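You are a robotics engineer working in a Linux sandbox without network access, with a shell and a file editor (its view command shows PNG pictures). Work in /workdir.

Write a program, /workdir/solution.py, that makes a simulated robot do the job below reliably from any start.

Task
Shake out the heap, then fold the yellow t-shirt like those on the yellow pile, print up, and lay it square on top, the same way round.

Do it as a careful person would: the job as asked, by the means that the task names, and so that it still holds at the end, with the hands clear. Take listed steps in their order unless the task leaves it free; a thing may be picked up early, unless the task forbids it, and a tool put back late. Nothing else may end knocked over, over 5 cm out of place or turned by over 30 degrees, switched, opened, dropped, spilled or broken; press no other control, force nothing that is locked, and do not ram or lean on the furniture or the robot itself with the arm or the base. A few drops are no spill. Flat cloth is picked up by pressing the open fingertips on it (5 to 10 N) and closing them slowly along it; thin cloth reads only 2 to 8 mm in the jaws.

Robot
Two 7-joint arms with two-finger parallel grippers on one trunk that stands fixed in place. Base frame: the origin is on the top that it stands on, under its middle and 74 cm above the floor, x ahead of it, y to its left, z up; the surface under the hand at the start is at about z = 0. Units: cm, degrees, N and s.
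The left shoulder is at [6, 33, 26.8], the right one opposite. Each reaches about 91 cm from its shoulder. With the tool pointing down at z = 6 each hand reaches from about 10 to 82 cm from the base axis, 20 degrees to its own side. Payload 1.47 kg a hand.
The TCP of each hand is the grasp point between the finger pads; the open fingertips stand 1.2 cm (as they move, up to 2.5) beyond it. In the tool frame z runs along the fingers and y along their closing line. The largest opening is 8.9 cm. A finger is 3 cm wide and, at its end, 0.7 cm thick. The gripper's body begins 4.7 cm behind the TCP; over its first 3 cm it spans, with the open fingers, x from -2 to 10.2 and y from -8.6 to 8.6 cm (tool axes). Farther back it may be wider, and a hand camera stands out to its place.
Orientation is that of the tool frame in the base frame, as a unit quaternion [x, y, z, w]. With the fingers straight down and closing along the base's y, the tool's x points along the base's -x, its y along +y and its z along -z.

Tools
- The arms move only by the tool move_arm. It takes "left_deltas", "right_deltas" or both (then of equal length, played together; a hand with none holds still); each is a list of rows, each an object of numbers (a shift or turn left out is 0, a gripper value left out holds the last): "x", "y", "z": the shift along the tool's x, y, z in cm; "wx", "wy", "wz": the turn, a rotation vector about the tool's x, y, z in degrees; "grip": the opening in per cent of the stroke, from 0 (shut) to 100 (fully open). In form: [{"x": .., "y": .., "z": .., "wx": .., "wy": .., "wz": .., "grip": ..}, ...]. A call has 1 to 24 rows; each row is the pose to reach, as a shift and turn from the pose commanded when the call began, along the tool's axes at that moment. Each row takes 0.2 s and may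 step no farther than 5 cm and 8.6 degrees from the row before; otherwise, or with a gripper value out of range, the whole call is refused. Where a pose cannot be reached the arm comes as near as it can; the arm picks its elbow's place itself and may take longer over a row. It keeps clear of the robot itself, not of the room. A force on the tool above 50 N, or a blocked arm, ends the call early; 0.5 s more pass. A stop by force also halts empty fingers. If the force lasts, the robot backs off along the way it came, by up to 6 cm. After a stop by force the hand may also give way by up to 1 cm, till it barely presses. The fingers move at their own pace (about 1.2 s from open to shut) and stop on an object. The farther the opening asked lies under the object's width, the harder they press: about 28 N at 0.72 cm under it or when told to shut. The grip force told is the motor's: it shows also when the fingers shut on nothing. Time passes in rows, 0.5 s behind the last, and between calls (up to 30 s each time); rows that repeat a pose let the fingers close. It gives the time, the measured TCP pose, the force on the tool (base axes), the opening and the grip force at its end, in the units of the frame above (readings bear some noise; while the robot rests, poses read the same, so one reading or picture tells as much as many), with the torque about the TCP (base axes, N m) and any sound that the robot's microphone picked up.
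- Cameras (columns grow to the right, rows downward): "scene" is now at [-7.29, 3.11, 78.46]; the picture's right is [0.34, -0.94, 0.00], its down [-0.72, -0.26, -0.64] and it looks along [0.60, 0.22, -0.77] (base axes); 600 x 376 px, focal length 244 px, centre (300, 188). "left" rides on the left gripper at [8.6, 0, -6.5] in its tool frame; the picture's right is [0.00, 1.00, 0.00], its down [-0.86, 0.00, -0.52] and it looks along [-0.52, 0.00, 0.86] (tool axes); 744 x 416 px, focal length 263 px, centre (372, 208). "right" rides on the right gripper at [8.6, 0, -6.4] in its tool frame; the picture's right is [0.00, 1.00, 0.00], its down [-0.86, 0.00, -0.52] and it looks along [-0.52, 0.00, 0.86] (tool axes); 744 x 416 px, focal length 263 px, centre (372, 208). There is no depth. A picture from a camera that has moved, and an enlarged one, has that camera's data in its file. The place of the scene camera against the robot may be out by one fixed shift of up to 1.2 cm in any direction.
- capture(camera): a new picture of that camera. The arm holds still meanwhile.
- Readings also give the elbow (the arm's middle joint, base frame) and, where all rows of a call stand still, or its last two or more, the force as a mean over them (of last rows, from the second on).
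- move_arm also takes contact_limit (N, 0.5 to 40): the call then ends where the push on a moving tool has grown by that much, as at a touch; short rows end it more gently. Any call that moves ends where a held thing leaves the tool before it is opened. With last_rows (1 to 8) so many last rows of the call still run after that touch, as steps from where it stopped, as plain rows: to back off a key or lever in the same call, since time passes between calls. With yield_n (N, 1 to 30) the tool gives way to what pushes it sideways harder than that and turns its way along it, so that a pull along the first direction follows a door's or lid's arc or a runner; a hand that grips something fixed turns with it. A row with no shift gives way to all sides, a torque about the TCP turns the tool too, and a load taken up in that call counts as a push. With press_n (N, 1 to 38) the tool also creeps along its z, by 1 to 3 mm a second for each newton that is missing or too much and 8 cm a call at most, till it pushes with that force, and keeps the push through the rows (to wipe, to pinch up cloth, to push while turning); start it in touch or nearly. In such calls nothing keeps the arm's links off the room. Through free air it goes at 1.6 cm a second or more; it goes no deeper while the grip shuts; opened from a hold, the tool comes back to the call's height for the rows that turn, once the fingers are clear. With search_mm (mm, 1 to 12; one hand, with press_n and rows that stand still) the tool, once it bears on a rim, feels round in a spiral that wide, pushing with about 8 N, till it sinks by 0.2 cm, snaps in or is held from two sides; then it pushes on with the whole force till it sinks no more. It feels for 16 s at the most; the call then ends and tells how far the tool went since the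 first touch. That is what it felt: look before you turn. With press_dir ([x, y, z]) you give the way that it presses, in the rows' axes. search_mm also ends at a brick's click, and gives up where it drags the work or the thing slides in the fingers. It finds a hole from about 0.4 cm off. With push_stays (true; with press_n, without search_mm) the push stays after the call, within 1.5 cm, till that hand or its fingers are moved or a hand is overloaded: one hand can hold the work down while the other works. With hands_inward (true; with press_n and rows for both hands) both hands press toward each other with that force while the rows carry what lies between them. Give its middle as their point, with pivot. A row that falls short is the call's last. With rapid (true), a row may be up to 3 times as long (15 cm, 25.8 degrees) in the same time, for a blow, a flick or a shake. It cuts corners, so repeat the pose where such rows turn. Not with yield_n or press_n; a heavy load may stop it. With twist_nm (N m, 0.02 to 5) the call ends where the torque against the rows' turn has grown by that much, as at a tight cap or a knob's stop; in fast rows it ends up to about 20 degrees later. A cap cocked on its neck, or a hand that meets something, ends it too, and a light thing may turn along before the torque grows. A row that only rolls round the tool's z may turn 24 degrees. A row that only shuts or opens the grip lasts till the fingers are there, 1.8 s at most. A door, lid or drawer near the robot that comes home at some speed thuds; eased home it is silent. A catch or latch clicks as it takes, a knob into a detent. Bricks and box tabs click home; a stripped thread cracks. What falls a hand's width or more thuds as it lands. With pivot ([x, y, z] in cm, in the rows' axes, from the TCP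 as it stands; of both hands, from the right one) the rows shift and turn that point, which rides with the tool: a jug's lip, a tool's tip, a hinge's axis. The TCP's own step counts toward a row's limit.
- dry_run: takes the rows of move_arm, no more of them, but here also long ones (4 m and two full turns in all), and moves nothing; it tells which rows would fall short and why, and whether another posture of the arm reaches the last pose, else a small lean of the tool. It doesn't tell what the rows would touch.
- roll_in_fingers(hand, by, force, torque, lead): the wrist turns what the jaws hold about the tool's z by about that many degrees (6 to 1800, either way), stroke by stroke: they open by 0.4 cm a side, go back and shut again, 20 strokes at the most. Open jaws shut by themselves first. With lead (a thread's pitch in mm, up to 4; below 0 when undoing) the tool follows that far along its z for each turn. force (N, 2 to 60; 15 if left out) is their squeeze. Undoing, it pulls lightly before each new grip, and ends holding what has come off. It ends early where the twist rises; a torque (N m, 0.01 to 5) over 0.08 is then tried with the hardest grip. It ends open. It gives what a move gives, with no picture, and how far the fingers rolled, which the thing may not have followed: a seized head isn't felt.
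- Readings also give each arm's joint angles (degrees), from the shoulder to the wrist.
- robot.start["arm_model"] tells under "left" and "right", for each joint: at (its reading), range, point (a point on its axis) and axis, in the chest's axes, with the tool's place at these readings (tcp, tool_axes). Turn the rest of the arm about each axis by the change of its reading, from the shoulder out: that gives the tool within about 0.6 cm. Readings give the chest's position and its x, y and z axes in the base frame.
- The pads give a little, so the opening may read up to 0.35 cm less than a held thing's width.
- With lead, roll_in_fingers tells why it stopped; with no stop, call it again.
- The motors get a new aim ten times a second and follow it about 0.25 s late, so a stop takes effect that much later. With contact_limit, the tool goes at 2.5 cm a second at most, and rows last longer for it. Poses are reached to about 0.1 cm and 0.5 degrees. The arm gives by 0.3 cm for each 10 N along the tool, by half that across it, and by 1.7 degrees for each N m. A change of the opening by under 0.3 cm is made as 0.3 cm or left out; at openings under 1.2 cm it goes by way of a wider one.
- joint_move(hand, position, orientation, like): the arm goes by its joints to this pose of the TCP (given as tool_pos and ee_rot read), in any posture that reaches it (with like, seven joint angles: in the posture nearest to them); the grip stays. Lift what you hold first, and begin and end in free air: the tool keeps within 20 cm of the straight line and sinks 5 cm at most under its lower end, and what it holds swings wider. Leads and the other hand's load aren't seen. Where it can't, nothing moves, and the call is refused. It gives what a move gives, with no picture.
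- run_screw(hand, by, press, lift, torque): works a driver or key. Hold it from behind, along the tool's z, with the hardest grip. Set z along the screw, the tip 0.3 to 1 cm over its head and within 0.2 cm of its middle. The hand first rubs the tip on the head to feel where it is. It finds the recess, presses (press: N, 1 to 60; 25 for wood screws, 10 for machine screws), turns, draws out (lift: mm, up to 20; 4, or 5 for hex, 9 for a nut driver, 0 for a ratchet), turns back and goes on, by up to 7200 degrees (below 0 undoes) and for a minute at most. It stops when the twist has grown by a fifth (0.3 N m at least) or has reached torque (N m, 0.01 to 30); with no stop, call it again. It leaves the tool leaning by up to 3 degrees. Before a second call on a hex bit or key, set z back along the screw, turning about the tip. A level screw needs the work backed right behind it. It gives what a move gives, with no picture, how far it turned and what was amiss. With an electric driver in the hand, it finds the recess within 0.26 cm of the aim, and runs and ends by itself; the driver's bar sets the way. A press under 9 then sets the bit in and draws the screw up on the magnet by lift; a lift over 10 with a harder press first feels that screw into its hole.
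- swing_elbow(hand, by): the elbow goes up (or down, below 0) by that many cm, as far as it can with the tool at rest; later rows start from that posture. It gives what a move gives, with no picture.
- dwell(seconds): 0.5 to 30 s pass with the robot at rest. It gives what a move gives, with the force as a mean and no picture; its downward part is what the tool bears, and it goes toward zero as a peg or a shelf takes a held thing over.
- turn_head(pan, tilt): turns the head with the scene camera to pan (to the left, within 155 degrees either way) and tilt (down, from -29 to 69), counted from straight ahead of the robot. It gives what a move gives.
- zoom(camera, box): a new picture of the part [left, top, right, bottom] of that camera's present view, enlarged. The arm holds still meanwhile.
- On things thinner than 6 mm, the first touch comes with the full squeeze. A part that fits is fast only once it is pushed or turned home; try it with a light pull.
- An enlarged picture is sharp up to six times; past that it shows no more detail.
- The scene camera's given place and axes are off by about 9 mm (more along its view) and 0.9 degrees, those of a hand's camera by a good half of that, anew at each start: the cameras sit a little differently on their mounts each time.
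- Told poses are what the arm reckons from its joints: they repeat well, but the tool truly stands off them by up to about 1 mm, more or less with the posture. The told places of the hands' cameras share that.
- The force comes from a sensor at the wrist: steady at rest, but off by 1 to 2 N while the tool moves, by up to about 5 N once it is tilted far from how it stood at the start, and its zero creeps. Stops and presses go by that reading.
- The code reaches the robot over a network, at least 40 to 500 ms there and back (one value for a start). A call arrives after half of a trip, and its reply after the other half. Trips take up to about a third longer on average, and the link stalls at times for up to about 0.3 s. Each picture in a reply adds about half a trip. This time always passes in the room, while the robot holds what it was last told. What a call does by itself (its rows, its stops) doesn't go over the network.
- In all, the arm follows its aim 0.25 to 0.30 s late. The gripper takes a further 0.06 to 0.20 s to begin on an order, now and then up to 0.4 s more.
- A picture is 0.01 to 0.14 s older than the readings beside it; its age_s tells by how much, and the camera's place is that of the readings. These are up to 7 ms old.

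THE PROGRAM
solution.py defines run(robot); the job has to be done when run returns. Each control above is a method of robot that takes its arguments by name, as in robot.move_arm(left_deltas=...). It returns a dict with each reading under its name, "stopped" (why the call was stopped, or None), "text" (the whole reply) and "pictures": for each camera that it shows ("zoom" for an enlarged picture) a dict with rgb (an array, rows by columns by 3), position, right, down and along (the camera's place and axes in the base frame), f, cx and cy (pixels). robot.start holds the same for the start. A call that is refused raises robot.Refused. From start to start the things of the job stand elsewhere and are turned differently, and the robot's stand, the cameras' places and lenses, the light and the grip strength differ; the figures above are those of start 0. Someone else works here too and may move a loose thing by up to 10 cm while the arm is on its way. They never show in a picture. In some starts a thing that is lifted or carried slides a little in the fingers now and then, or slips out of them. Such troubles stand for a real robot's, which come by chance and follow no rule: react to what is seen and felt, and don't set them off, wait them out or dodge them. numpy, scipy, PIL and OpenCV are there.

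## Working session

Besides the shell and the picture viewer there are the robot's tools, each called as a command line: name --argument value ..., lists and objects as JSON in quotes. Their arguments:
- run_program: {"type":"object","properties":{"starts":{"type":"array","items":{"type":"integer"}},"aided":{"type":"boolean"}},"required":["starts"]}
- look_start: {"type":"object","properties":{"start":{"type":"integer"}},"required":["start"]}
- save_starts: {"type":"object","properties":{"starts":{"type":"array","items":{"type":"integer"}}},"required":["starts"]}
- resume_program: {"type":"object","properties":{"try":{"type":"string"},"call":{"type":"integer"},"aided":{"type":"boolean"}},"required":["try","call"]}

Start 0 reads:
clock: 0.0
left_tool_pos: [38.86, 51.0, 34.33]
left_ee_rot: [0.0, 1.0, 0.001, 0.001]
left_force: [0.0, 0.0, 0.0]
left_wrist_torque: [0.0, 0.0, 0.0]
left_gripper_width: 8.88
left_grip_force: 0.1
left_joint angles: [-62.5, -23.2, 27.0, 118.0, 10.4, 82.9, 141.3]
left_elbow: [4.81, 25.5, 55.6]
right_tool_pos: [45.48, 8.31, 27.37]
right_ee_rot: [-0.001, 1.0, 0.0, 0.0]
right_force: [0.0, 0.0, 0.0]
right_wrist_torque: [0.0, 0.0, 0.0]
right_gripper_width: 8.88
right_grip_force: 0.1
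right_joint angles: [42.5, 19.0, 4.7, 85.1, -1.6, 76.1, -132.8]
right_elbow: [16.4, -22.91, 52.81]
chest position: [0.0, -0.01, 26.81]
chest axes: [[1.0, 0.0, 0.0], [0.0, 1.0, 0.0], [0.0, 0.0, 1.0]]
head pan, tilt: [19.7, 50.3]
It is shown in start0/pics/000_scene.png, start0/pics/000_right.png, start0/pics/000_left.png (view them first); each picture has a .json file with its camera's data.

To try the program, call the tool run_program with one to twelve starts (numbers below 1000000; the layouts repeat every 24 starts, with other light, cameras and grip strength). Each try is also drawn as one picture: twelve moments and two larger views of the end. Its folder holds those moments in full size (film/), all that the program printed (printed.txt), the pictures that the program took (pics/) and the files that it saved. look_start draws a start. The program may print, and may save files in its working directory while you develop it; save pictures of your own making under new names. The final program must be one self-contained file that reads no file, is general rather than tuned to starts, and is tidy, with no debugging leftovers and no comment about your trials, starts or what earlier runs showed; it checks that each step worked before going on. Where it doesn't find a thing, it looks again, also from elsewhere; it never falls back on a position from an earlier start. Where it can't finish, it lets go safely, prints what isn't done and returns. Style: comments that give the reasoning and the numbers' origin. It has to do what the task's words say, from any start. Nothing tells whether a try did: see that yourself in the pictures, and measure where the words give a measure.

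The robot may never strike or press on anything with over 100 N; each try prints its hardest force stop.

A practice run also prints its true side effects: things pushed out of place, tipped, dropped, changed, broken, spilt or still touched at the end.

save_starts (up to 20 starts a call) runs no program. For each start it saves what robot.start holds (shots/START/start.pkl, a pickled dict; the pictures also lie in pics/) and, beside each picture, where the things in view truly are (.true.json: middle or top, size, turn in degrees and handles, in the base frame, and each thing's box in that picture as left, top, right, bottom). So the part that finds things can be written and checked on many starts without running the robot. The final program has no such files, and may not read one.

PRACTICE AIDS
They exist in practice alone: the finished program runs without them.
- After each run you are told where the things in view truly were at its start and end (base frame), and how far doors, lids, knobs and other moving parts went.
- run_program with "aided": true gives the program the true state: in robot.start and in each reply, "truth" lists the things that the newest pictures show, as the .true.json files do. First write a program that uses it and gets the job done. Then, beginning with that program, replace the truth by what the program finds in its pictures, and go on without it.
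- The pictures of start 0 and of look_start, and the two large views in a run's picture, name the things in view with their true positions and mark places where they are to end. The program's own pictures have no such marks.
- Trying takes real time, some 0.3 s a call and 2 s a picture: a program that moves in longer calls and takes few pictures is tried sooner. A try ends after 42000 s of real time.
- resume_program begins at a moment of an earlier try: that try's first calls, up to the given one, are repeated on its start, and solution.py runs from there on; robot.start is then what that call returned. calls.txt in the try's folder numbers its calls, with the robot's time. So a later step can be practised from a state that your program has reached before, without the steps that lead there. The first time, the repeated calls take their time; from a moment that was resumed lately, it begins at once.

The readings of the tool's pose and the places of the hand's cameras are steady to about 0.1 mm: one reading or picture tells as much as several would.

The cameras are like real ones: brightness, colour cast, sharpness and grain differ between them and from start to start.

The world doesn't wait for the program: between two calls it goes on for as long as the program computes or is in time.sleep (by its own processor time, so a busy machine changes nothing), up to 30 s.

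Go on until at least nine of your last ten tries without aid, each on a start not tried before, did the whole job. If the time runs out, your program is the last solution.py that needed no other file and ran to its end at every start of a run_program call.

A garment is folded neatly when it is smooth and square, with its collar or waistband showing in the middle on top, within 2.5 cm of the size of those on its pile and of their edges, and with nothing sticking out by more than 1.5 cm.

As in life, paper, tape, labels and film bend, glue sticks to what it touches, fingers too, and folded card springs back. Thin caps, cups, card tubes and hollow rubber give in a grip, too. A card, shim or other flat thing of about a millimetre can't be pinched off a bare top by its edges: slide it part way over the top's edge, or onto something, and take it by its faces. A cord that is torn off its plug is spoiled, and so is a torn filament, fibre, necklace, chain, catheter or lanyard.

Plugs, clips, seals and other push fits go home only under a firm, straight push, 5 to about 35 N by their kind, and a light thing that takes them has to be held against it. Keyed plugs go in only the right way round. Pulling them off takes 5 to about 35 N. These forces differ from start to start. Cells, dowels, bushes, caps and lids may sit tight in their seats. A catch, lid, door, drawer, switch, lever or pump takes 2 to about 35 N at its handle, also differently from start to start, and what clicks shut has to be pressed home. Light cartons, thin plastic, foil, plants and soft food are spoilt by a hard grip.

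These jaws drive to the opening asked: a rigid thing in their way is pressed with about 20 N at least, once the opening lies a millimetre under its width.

```bash
cd /workdir; ls -laR . | head -50; cat start0/pics/*.json; nproc; free -g; python3 -c "import cv2, numpy, scipy; print(cv2.__version__, numpy.__version__, scipy.__version__)"; pip list 2>/dev/null
```

```text
.:
total 16
drwxr-xr-x  4 agent agent 4096 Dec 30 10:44 .
drwxr-xr-x 22 root  root  4096 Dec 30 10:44 ..
drwxr-xr-x  2 agent agent 4096 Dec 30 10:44 pics
drwxr-xr-x  3 agent agent 4096 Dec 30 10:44 start0

./pics:
total 8
drwxr-xr-x 2 agent agent 4096 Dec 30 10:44 .
drwxr-xr-x 4 agent agent 4096 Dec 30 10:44 ..

./start0:
total 12
drwxr-xr-x 3 agent agent 4096 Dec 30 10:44 .
drwxr-xr-x 4 agent agent 4096 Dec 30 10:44 ..
drwxr-xr-x 2 agent agent 4096 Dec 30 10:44 pics

./start0/pics:
total 1012
drwxr-xr-x 2 agent agent   4096 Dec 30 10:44 .
drwxr-xr-x 3 agent agent   4096 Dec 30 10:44 ..
-rw-r--r-- 1 agent agent    192 Jan  1  1970 000_left.json
-rw-r--r-- 1 agent agent 292910 Jan  1  1970 000_left.png
-rw-r--r-- 1 agent agent    188 Jan  1  1970 000_right.json
-rw-r--r-- 1 agent agent 376115 Jan  1  1970 000_right.png
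-rw-r--r-- 1 agent agent    194 Jan  1  1970 000_scene.json
-rw-r--r-- 1 agent agent 342594 Jan  1  1970 000_scene.png
{"position": [30.19, 50.97, 40.75], "right": [-0.0004, 1.0, 0.0022], "down": [0.8557, -0.0008, 0.5174], "along": [0.5174, 0.0021, -0.8557], "f": 262.9, "cx": 372.0, "cy": 208.0, "age_s": 0.04}{"position": [36.9, 8.34, 33.9], "right": [-0.0009, 1.0, -0.0003], "down": [0.8573, 0.0009, 0.515], "along": [0.515, 0.0002, -0.8573], "f": 262.9, "cx": 372.0, "cy": 208.0, "age_s": 0.054}{"position": [-7.29, 3.11, 78.46], "right": [0.3371, -0.9415, 0.0], "down": [-0.7248, -0.2595, -0.6383], "along": [0.6009, 0.2151, -0.7698], "f": 244.1, "cx": 300.0, "cy": 188.0, "age_s": 0.028}2
               total        used        free      shared  buff/cache   available
Mem:               3           0           3           0           0           3
Swap:              0           0           0
4.12.0 2.3.5 1.16.1
```

View /workdir/start0/pics/000_scene.png

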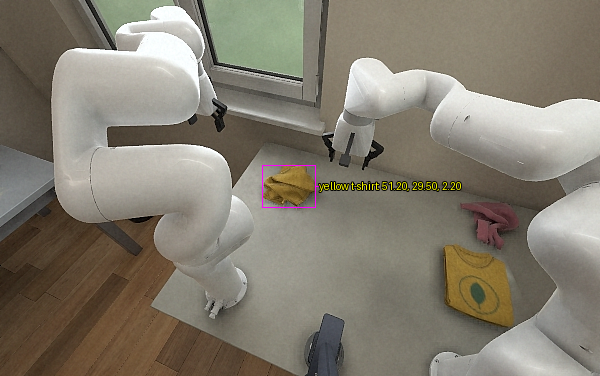

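View /workdir/start0/pics/000_right.png

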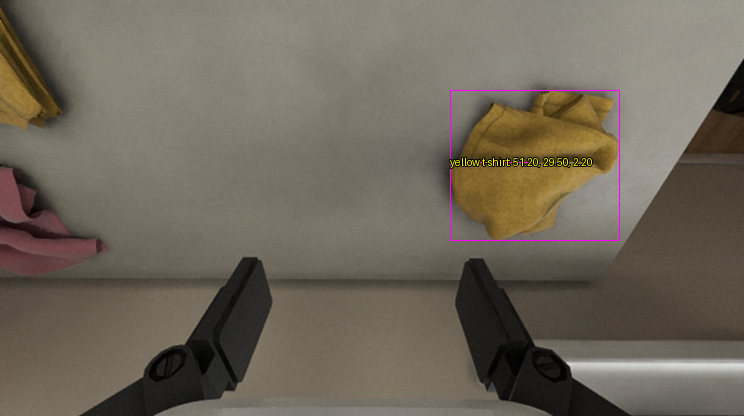

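View /workdir/start0/pics/000_left.png

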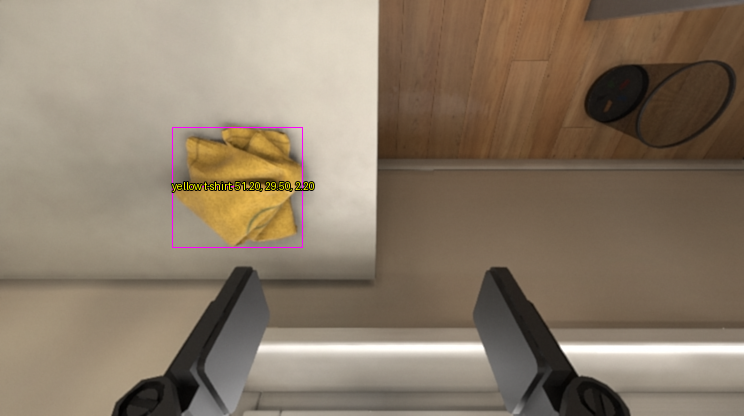

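save_starts --starts '[0,1,2,3,4,5,6,7,8,9,10,11,12,13,14,15,16,17,18,19]'

```text
shots/0: start.pkl, pics/000_scene.true.json, pics/000_right.true.json, pics/000_left.true.json
shots/1: start.pkl, pics/000_scene.true.json, pics/000_right.true.json, pics/000_left.true.json
shots/2: start.pkl, pics/000_scene.true.json, pics/000_right.true.json, pics/000_left.true.json
shots/3: start.pkl, pics/000_scene.true.json, pics/000_right.true.json, pics/000_left.true.json
shots/4: start.pkl, pics/000_scene.true.json, pics/000_right.true.json, pics/000_left.true.json
shots/5: start.pkl, pics/000_scene.true.json, pics/000_right.true.json, pics/000_left.true.json
shots/6: start.pkl, pics/000_scene.true.json, pics/000_right.true.json, pics/000_left.true.json
shots/7: start.pkl, pics/000_scene.true.json, pics/000_right.true.json, pics/000_left.true.json
shots/8: start.pkl, pics/000_scene.true.json, pics/000_right.true.json, pics/000_left.true.json
shots/9: start.pkl, pics/000_scene.true.json, pics/000_right.true.json, pics/000_left.true.json
shots/10: start.pkl, pics/000_scene.true.json, pics/000_right.true.json, pics/000_left.true.json
shots/11: start.pkl, pics/000_scene.true.json, pics/000_right.true.json, pics/000_left.true.json
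shots/12: start.pkl, pics/000_scene.true.json, pics/000_right.true.json, pics/000_left.true.json
shots/13: start.pkl, pics/000_scene.true.json, pics/000_right.true.json, pics/000_left.true.json
shots/14: start.pkl, pics/000_scene.true.json, pics/000_right.true.json, pics/000_left.true.json
shots/15: start.pkl, pics/000_scene.true.json, pics/000_right.true.json, pics/000_left.true.json
shots/16: start.pkl, pics/000_scene.true.json, pics/000_right.true.json, pics/000_left.true.json
shots/17: start.pkl, pics/000_scene.true.json, pics/000_right.true.json, pics/000_left.true.json
shots/18: start.pkl, pics/000_scene.true.json, pics/000_right.true.json, pics/000_left.true.json
shots/19: start.pkl, pics/000_scene.true.json, pics/000_right.true.json, pics/000_left.true.json
```

look_start --start 1

```text
clock: 0.0
left_tool_pos: [36.91, 13.05, 34.56]
left_ee_rot: [0.0, 1.0, 0.0, 0.0]
left_force: [0.0, 0.0, 0.0]
left_wrist_torque: [0.0, 0.0, 0.0]
left_gripper_width: 8.89
left_grip_force: 0.2
left_joint angles: [43.9, -21.6, -8.9, 118.7, -3.3, 82.7, -143.9]
left_elbow: [2.31, 37.7, 55.98]
right_tool_pos: [35.47, -16.69, 31.95]
right_ee_rot: [0.0, 1.0, -0.001, 0.001]
right_force: [0.0, 0.0, 0.0]
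right_wrist_torque: [0.0, 0.0, 0.0]
right_gripper_width: 8.89
right_grip_force: 0.0
right_joint angles: [61.5, -31.3, -24.7, 127.8, -12.9, 81.4, -138.1]
right_elbow: [2.6, -43.78, 54.33]
chest position: [-0.02, -0.0, 26.8]
chest axes: [[1.0, 0.0, 0.0], [0.0, 1.0, 0.0], [0.0, 0.0, 1.0]]
head pan, tilt: [-1.3, 55.7]
pictures: runs/002_start1/pics/000_scene.png, runs/002_start1/pics/000_right.png, runs/002_start1/pics/000_left.png
```

save_starts --starts '[20,21,22,23,24,25,26,27]'

```text
shots/20: start.pkl, pics/000_scene.true.json, pics/000_right.true.json, pics/000_left.true.json
shots/21: start.pkl, pics/000_scene.true.json, pics/000_right.true.json, pics/000_left.true.json
shots/22: start.pkl, pics/000_scene.true.json, pics/000_right.true.json, pics/000_left.true.json
shots/23: start.pkl, pics/000_scene.true.json, pics/000_right.true.json, pics/000_left.true.json
shots/24: start.pkl, pics/000_scene.true.json, pics/000_right.true.json, pics/000_left.true.json
shots/25: start.pkl, pics/000_scene.true.json, pics/000_right.true.json, pics/000_left.true.json
shots/26: start.pkl, pics/000_scene.true.json, pics/000_right.true.json, pics/000_left.true.json
shots/27: start.pkl, pics/000_scene.true.json, pics/000_right.true.json, pics/000_left.true.json
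```

```bash
cd /workdir; cat shots/0/pics/*.true.json; echo; cat shots/1/pics/*.true.json; echo; python3 -c "
import pickle
d=pickle.load(open('shots/0/start.pkl','rb'))
for k,v in d.items():
    if k=='pictures':
        for c,p in v.items(): print(c,{a:(b if a!='rgb' else b.shape) for a,b in p.items()})
    else: print(k,':',v)
"
```

```text
{"time_s": 0.0, "things": [{"name": "yellow t-shirt", "centre": [51.2, 29.5, 2.2], "corners": [[41.3, 37.8, 0.5], [41.8, 23.3, 1.5], [55.5, 21.0, 1.7], [59.6, 36.8, 1.1]], "top_z": 6.5, "own_corners": [[47.6, 25.3, 0.3], [51.3, 30.2, 0.2], [56.8, 25.3, 0.1], [42.4, 38.1, 0.2]], "lies_open": 0.22, "neck": [53.9, 34.7, 0.2], "box": [172, 127, 302, 247]}]}{"time_s": 0.0, "things": [{"name": "yellow t-shirt", "centre": [51.2, 29.5, 2.2], "corners": [[41.3, 37.8, 0.5], [41.8, 23.3, 1.5], [55.5, 21.0, 1.7], [59.6, 36.8, 1.1]], "top_z": 6.5, "own_corners": [[47.6, 25.3, 0.3], [51.3, 30.2, 0.2], [56.8, 25.3, 0.1], [42.4, 38.1, 0.2]], "lies_open": 0.22, "neck": [53.9, 34.7, 0.2], "box": [450, 90, 619, 240]}]}{"time_s": 0.0, "things": [{"name": "yellow t-shirt", "centre": [51.2, 29.5, 2.2], "corners": [[41.3, 37.8, 0.5], [41.8, 23.3, 1.5], [55.5, 21.0, 1.7], [59.6, 36.8, 1.1]], "top_z": 6.5, "own_corners": [[47.6, 25.3, 0.3], [51.3, 30.2, 0.2], [56.8, 25.3, 0.1], [42.4, 38.1, 0.2]], "lies_open": 0.22, "neck": [53.9, 34.7, 0.2], "box": [262, 165, 315, 207]}]}
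{"time_s": 0.0, "things": [{"name": "yellow t-shirt", "centre": [43.6, -3.6, 2.2], "corners": [[46.2, 9.0, 0.5], [33.8, 1.7, 1.5], [38.2, -11.4, 1.7], [54.0, -7.5, 1.1]], "top_z": 6.5, "own_corners": [[38.2, -2.4, 0.3], [44.3, -3.4, 0.2], [42.5, -10.5, 0.1], [47.1, 8.2, 0.2]], "lies_open": 0.22, "neck": [49.4, -3.6, 0.2], "box": [207, 99, 349, 219]}]}{"time_s": 0.0, "things": [{"name": "yellow t-shirt", "centre": [43.6, -3.6, 2.2], "corners": [[46.2, 9.0, 0.5], [33.8, 1.7, 1.5], [38.2, -11.4, 1.7], [54.0, -7.5, 1.1]], "top_z": 6.5, "own_corners": [[38.2, -2.4, 0.3], [44.3, -3.4, 0.2], [42.5, -10.5, 0.1], [47.1, 8.2, 0.2]], "lies_open": 0.22, "neck": [49.4, -3.6, 0.2], "box": [399, 103, 539, 231]}]}{"time_s": 0.0, "things": [{"name": "yellow t-shirt", "centre": [43.6, -3.6, 2.2], "corners": [[46.2, 9.0, 0.5], [33.8, 1.7, 1.5], [38.2, -11.4, 1.7], [54.0, -7.5, 1.1]], "top_z": 6.5, "own_corners": [[38.2, -2.4, 0.3], [44.3, -3.4, 0.2], [42.5, -10.5, 0.1], [47.1, 8.2, 0.2]], "lies_open": 0.22, "neck": [49.4, -3.6, 0.2], "box": [266, 168, 333, 221]}]}
stopped : None
text : clock: 0.0
left_tool_pos: [38.86, 51.0, 34.33]
left_ee_rot: [0.0, 1.0, 0.001, 0.001]
left_force: [0.0, 0.0, 0.0]
left_wrist_torque: [0.0, 0.0, 0.0]
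left_gripper_width: 8.88
left_grip_force: 0.1
left_joint angles: [-62.5, -23.2, 27.0, 118.0, 10.4, 82.9, 141.3]
left_elbow: [4.81, 25.5, 55.6]
right_tool_pos: [45.48, 8.31, 27.37]
right_ee_rot: [-0.001, 1.0, 0.0, 0.0]
right_force: [0.0, 0.0, 0.0]
right_wrist_torque: [0.0, 0.0, 0.0]
right_gripper_width: 8.88
right_grip_force: 0.1
right_joint angles: [42.5, 19.0, 4.7, 85.1, -1.6, 76.1, -132.8]
right_elbow: [16.4, -22.91, 52.81]
chest position: [0.0, -0.01, 26.81]
chest axes: [[1.0, 0.0, 0.0], [0.0, 1.0, 0.0], [0.0, 0.0, 1.0]]
head pan, tilt: [19.7, 50.3]
clock : 0.0
left_tool_pos : [38.86, 51.0, 34.33]
left_ee_rot : [0.0, 1.0, 0.001, 0.001]
left_force : [0.0, 0.0, 0.0]
left_wrist_torque : [0.0, 0.0, 0.0]
left_gripper_width : 8.88
left_grip_force : 0.1
left_joint angles : [-62.5, -23.2, 27.0, 118.0, 10.4, 82.9, 141.3]
left_elbow : [4.81, 25.5, 55.6]
right_tool_pos : [45.48, 8.31, 27.37]
right_ee_rot : [-0.001, 1.0, 0.0, 0.0]
right_force : [0.0, 0.0, 0.0]
right_wrist_torque : [0.0, 0.0, 0.0]
right_gripper_width : 8.88
right_grip_force : 0.1
right_joint angles : [42.5, 19.0, 4.7, 85.1, -1.6, 76.1, -132.8]
right_elbow : [16.4, -22.91, 52.81]
chest position : [0.0, -0.01, 26.81]
chest axes : [[1.0, 0.0, 0.0], [0.0, 1.0, 0.0], [0.0, 0.0, 1.0]]
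head pan, tilt : [19.7, 50.3]
scene {'position': array([-7.29,  3.11, 78.46]), 'right': array([ 0.3371, -0.9415,  0.    ]), 'down': array([-0.7248, -0.2595, -0.6383]), 'along': array([ 0.6009,  0.2151, -0.7698]), 'f': 244.1, 'cx': 300.0, 'cy': 188.0, 'age_s': 0.028, 'rgb': (376, 600, 3)}
right {'position': array([36.9 ,  8.34, 33.9 ]), 'right': array([-9.e-04,  1.e+00, -3.e-04]), 'down': array([0.8573, 0.0009, 0.515 ]), 'along': array([ 5.150e-01,  2.000e-04, -8.573e-01]), 'f': 262.9, 'cx': 372.0, 'cy': 208.0, 'age_s': 0.054, 'rgb': (416, 744, 3)}
left {'position': array([30.19, 50.97, 40.75]), 'right': array([-4.0e-04,  1.0e+00,  2.2e-03]), 'down': array([ 8.557e-01, -8.000e-04,  5.174e-01]), 'along': array([ 0.5174,  0.0021, -0.8557]), 'f': 262.9, 'cx': 372.0, 'cy': 208.0, 'age_s': 0.04, 'rgb': (416, 744, 3)}
arm_model : {'left': {'at': [-62.5, -23.23, 26.96, 118.01, 10.4, 82.9, 141.31], 'range': [[-175.0, 175.0], [-116.0, 118.0], [-175.0, 175.0], [-3.0, 181.0], [-175.0, 175.0], [-95.0, 178.0], [-175.0, 175.0]], 'point': [[6.0, 33.0, 0.0], [6.0, 33.0, 0.0], [0.66, 22.75, 26.93], [4.76, 25.47, 28.77], [32.88, 46.22, 32.19], [32.88, 46.22, 32.19], [38.83, 50.99, 22.51]], 'axis': [[0.0, 0.0, -1.0], [-0.887, 0.4618, 0.0], [0.1821, 0.3498, -0.9189], [-0.5983, 0.7811, 0.1788], [-0.7744, -0.6209, 0.1211], [-0.6256, 0.7802, -0.0003], [-0.0021, -0.0012, 1.0]], 'slides': [False, False, False, False, False, False, False], 'tcp': [38.86, 51.01, 7.53], 'tool_axes': [[-1.0, -0.0007, -0.0021], [-0.0007, 1.0, 0.0012], [0.0021, 0.0012, -1.0]]}, 'right': {'at': [42.47, 18.97, 4.69, 85.07, -1.57, 76.08, -132.78], 'range': [[-175.0, 175.0], [-116.0, 118.0], [-175.0, 175.0], [-3.0, 181.0], [-175.0, 175.0], [-95.0, 178.0], [-175.0, 175.0]], 'point': [[6.0, -33.0, 0.0], [6.0, -33.0, 0.0], [13.03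, -26.57, 27.71], [16.39, -22.91, 26.01], [40.36, 2.74, 25.26], [40.36, 2.74, 25.26], [45.5, 8.32, 15.55]], 'axis': [[0.0, 0.0, 1.0], [-0.6753, 0.7376, 0.0], [0.2398, 0.2195, 0.9457], [-0.73, 0.6829, 0.0266], [0.6582, 0.713, -0.2415], [-0.7348, 0.6783, -0.0001], [-0.0006, -0.0008, -1.0]], 'slides': [False, False, False, False, False, False, False], 'tcp': [45.49, 8.31, 0.57], 'tool_axes': [[-1.0, -0.0012, 0.0006], [-0.0012, 1.0, -0.0008], [-0.0006, -0.0008, -1.0]]}}
```

```bash
cd /workdir; mkdir -p work; cat > work/sheet.py <<'E'
import sys, cv2, numpy as np
def sheet(files, out, cols=3, w=None, labels=None):
    ims=[]
    for i,f in enumerate(files):
        im=cv2.imread(f) if isinstance(f,str) else f.copy()
        if w: im=cv2.resize(im,(w,int(im.shape[0]*w/im.shape[1])),interpolation=cv2.INTER_AREA)
        if labels: cv2.putText(im,str(labels[i]),(4,16),cv2.FONT_HERSHEY_SIMPLEX,0.55,(0,0,255),2)
        ims.append(im)
    H=max(i.shape[0] for i in ims); W=max(i.shape[1] for i in ims)
    rows=(len(ims)+cols-1)//cols
    S=np.zeros((rows*H,cols*W,3),np.uint8)
    for k,im in enumerate(ims):
        r,c=divmod(k,cols); S[r*H:r*H+im.shape[0],c*W:c*W+im.shape[1]]=im
    cv2.imwrite(out,S)
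E
python3 -c "
import sys; sys.path.insert(0,'work')
from sheet import *
for k in range(2):
    r=range(12*k,12*k+12)
    sheet([f'shots/{i}/pics/000_scene.png' for i in r],f'work/s{k}.png',3,labels=list(r))
import json
for i in range(28):
    t=json.load(open(f'shots/{i}/pics/000_scene.true.json'))['things']
    print(i,[(x['name'],x['centre'],x['top_z'],x['lies_open']) for x in t])
"
```

```text
0 [('yellow t-shirt', [51.2, 29.5, 2.2], 6.5, 0.22)]
1 [('yellow t-shirt', [43.6, -3.6, 2.2], 6.5, 0.22)]
2 [('yellow t-shirt', [51.6, 27.2, 2.2], 6.5, 0.22)]
3 [('yellow t-shirt', [43.6, 5.2, 2.2], 6.5, 0.22)]
4 [('yellow t-shirt', [48.1, -4.7, 2.2], 6.5, 0.22)]
5 [('yellow t-shirt', [45.8, 15.9, 2.2], 6.5, 0.22)]
6 [('yellow t-shirt', [46.5, 0.1, 2.2], 6.5, 0.22)]
7 [('yellow t-shirt', [47.3, 28.1, 2.2], 6.5, 0.22)]
8 [('yellow t-shirt', [47.4, 11.3, 2.2], 6.5, 0.22)]
9 [('yellow t-shirt', [48.8, 0.5, 2.2], 6.5, 0.22)]
10 [('yellow t-shirt', [46.3, -3.6, 2.2], 6.5, 0.22)]
11 [('yellow t-shirt', [52.1, 34.9, 2.2], 6.5, 0.22)]
12 [('yellow t-shirt', [44.3, 8.7, 2.2], 6.5, 0.22)]
13 [('yellow t-shirt', [37.4, 29.2, 2.2], 6.5, 0.22)]
14 [('yellow t-shirt', [47.9, 12.3, 2.2], 6.5, 0.22)]
15 [('yellow t-shirt', [43.1, -6.6, 2.2], 6.5, 0.22)]
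16 [('yellow t-shirt', [38.4, 22.8, 2.2], 6.5, 0.22)]
17 [('yellow t-shirt', [41.3, 20.7, 2.2], 6.5, 0.22)]
18 [('yellow t-shirt', [47.0, 16.0, 2.2], 6.5, 0.22)]
19 [('yellow t-shirt', [45.9, 18.8, 2.2], 6.5, 0.22)]
20 [('yellow t-shirt', [39.7, 24.8, 2.2], 6.5, 0.22)]
21 [('yellow t-shirt', [44.4, -4.0, 2.2], 6.5, 0.22)]
22 [('yellow t-shirt', [47.5, 19.0, 2.2], 6.5, 0.22)]
23 [('yellow t-shirt', [37.8, 2.5, 2.2], 6.5, 0.22)]
24 [('yellow t-shirt', [51.2, 29.5, 2.2], 6.5, 0.22)]
25 [('yellow t-shirt', [43.6, -3.6, 2.2], 6.5, 0.22)]
26 [('yellow t-shirt', [51.6, 27.2, 2.2], 6.5, 0.22)]
27 [('yellow t-shirt', [43.6, 5.2, 2.2], 6.5, 0.22)]
```

View /workdir/work/s0.png

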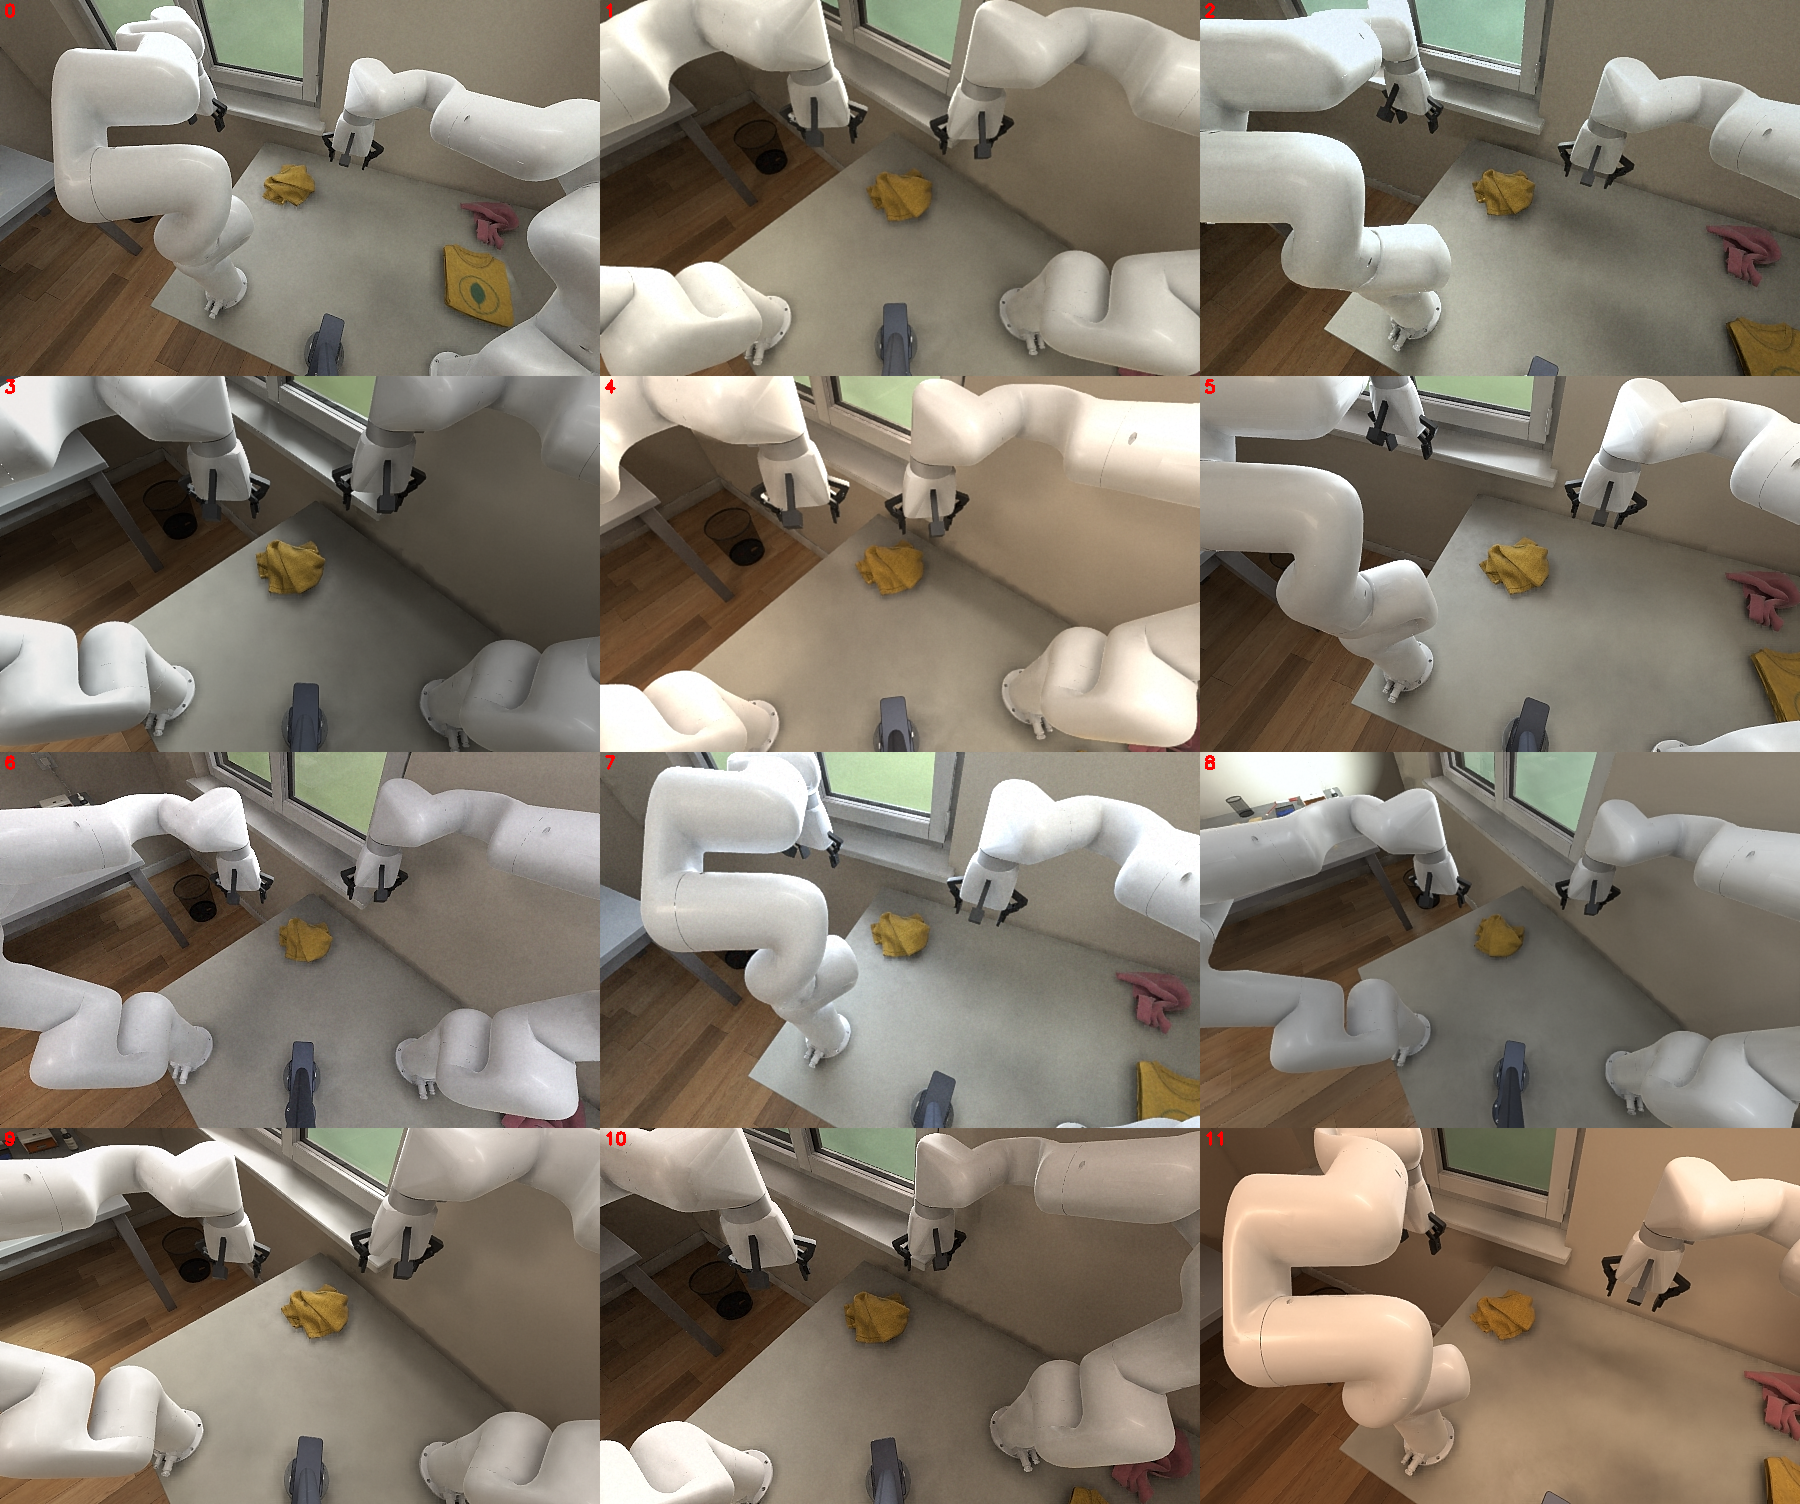

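View /workdir/work/s1.png

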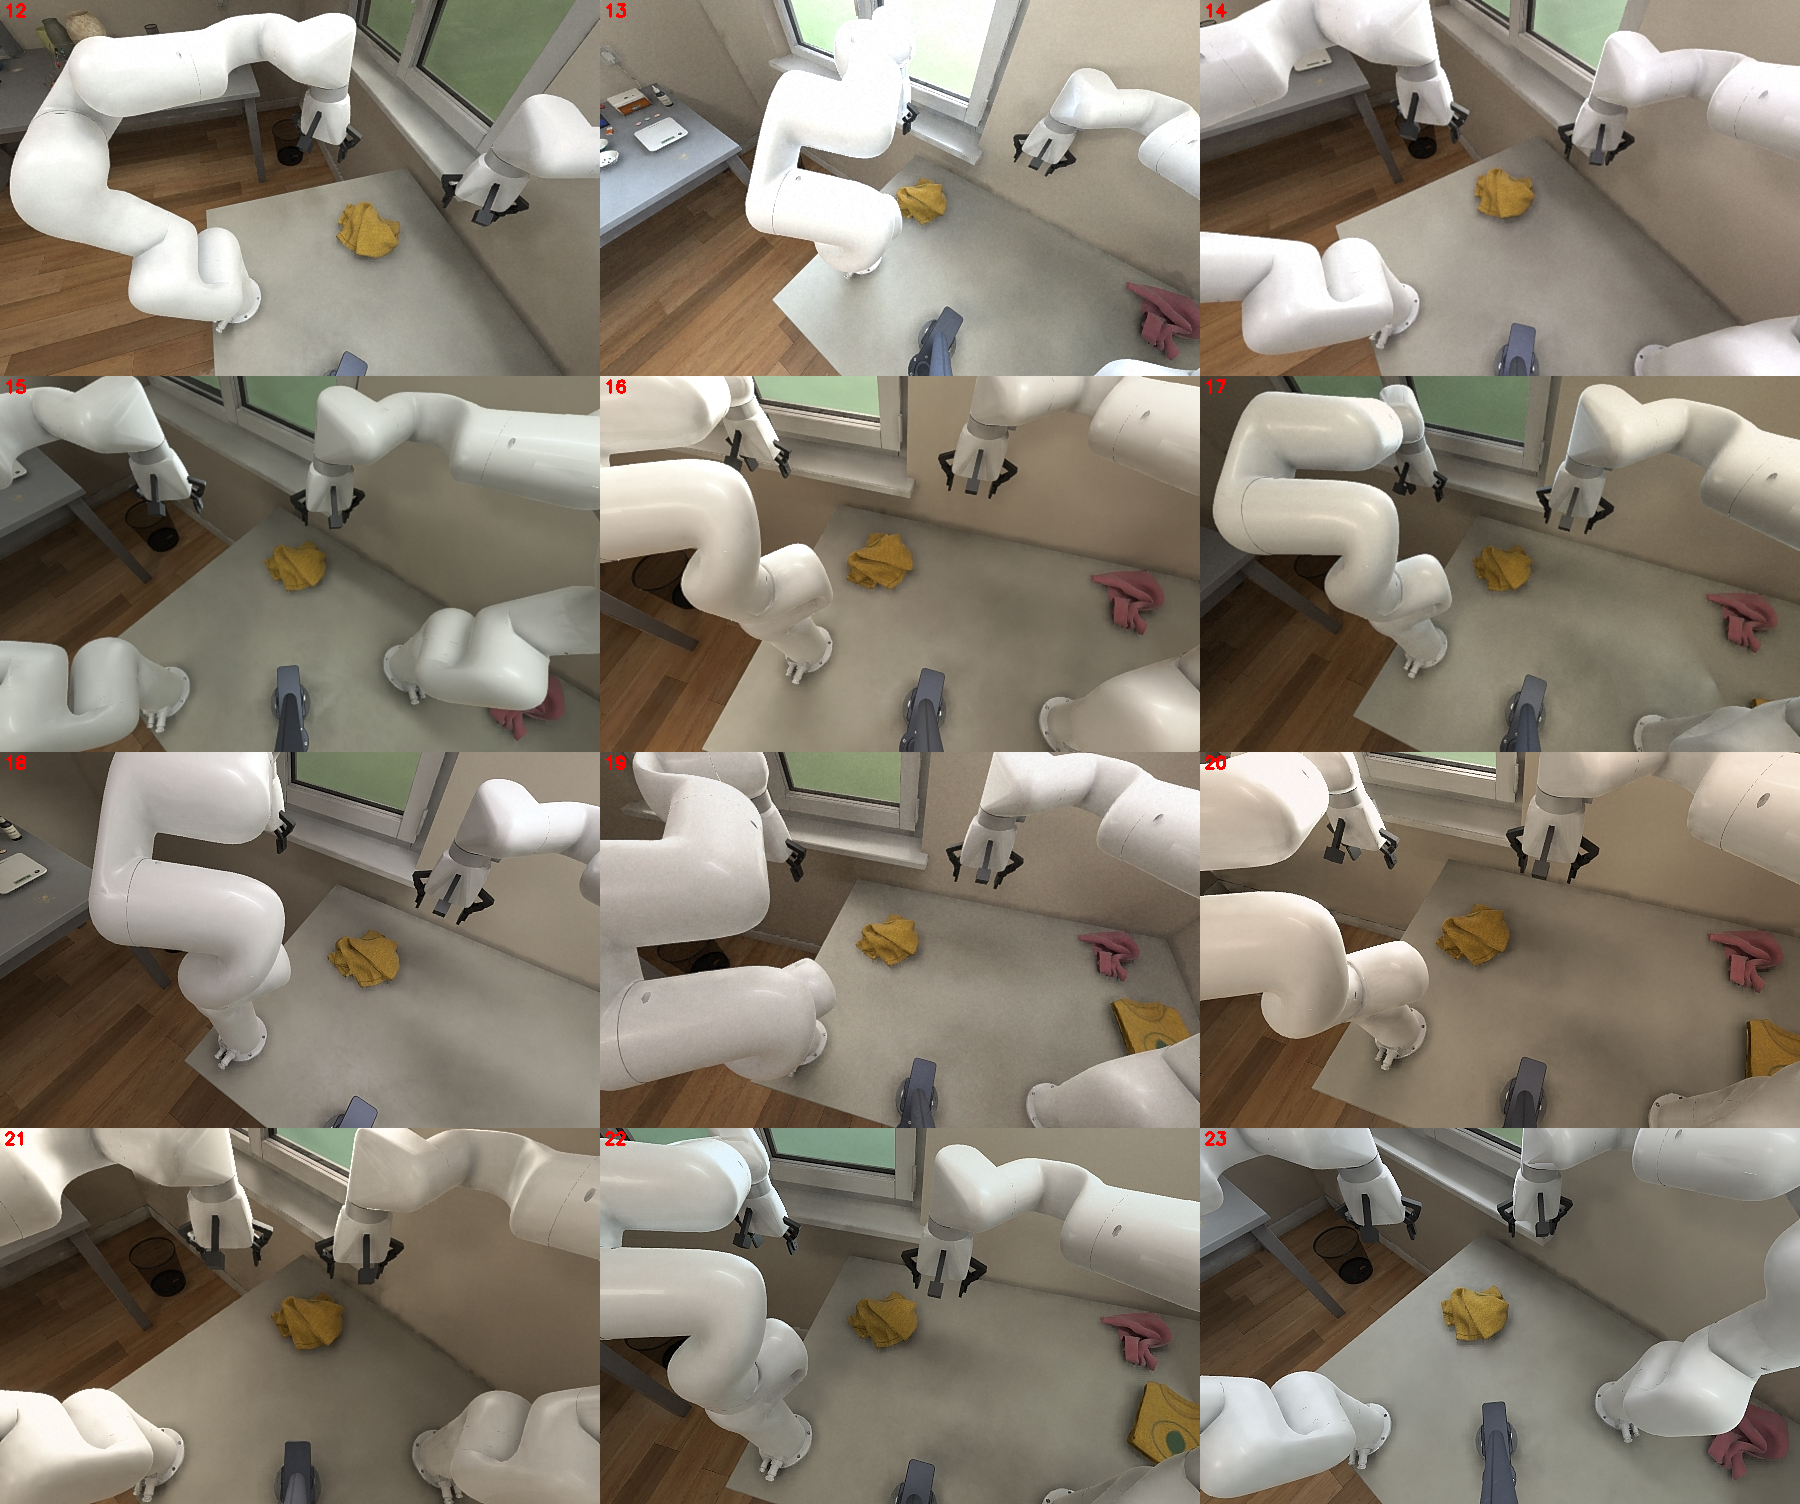

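```bash
cd /workdir; cat > solution.py <<'E'
import numpy as np, pickle, time
def run(robot):
    out=[]
    for pan,tilt in [(60,55),(0,55),(-45,55),(-90,55),(-135,55)]:
        t=time.time()
        r=robot.turn_head(pan=pan,tilt=tilt)
        print(r['text'] if pan==60 else r['clock'], list(r['pictures'].keys()), time.time()-t)
        if 'scene' not in r['pictures']:
            r=robot.capture(camera='scene')
        out.append(r['pictures']['scene'])
        print(r.get('truth'))
    pickle.dump(out,open('survey.pkl','wb'))
E
```

```text
(no output)
```

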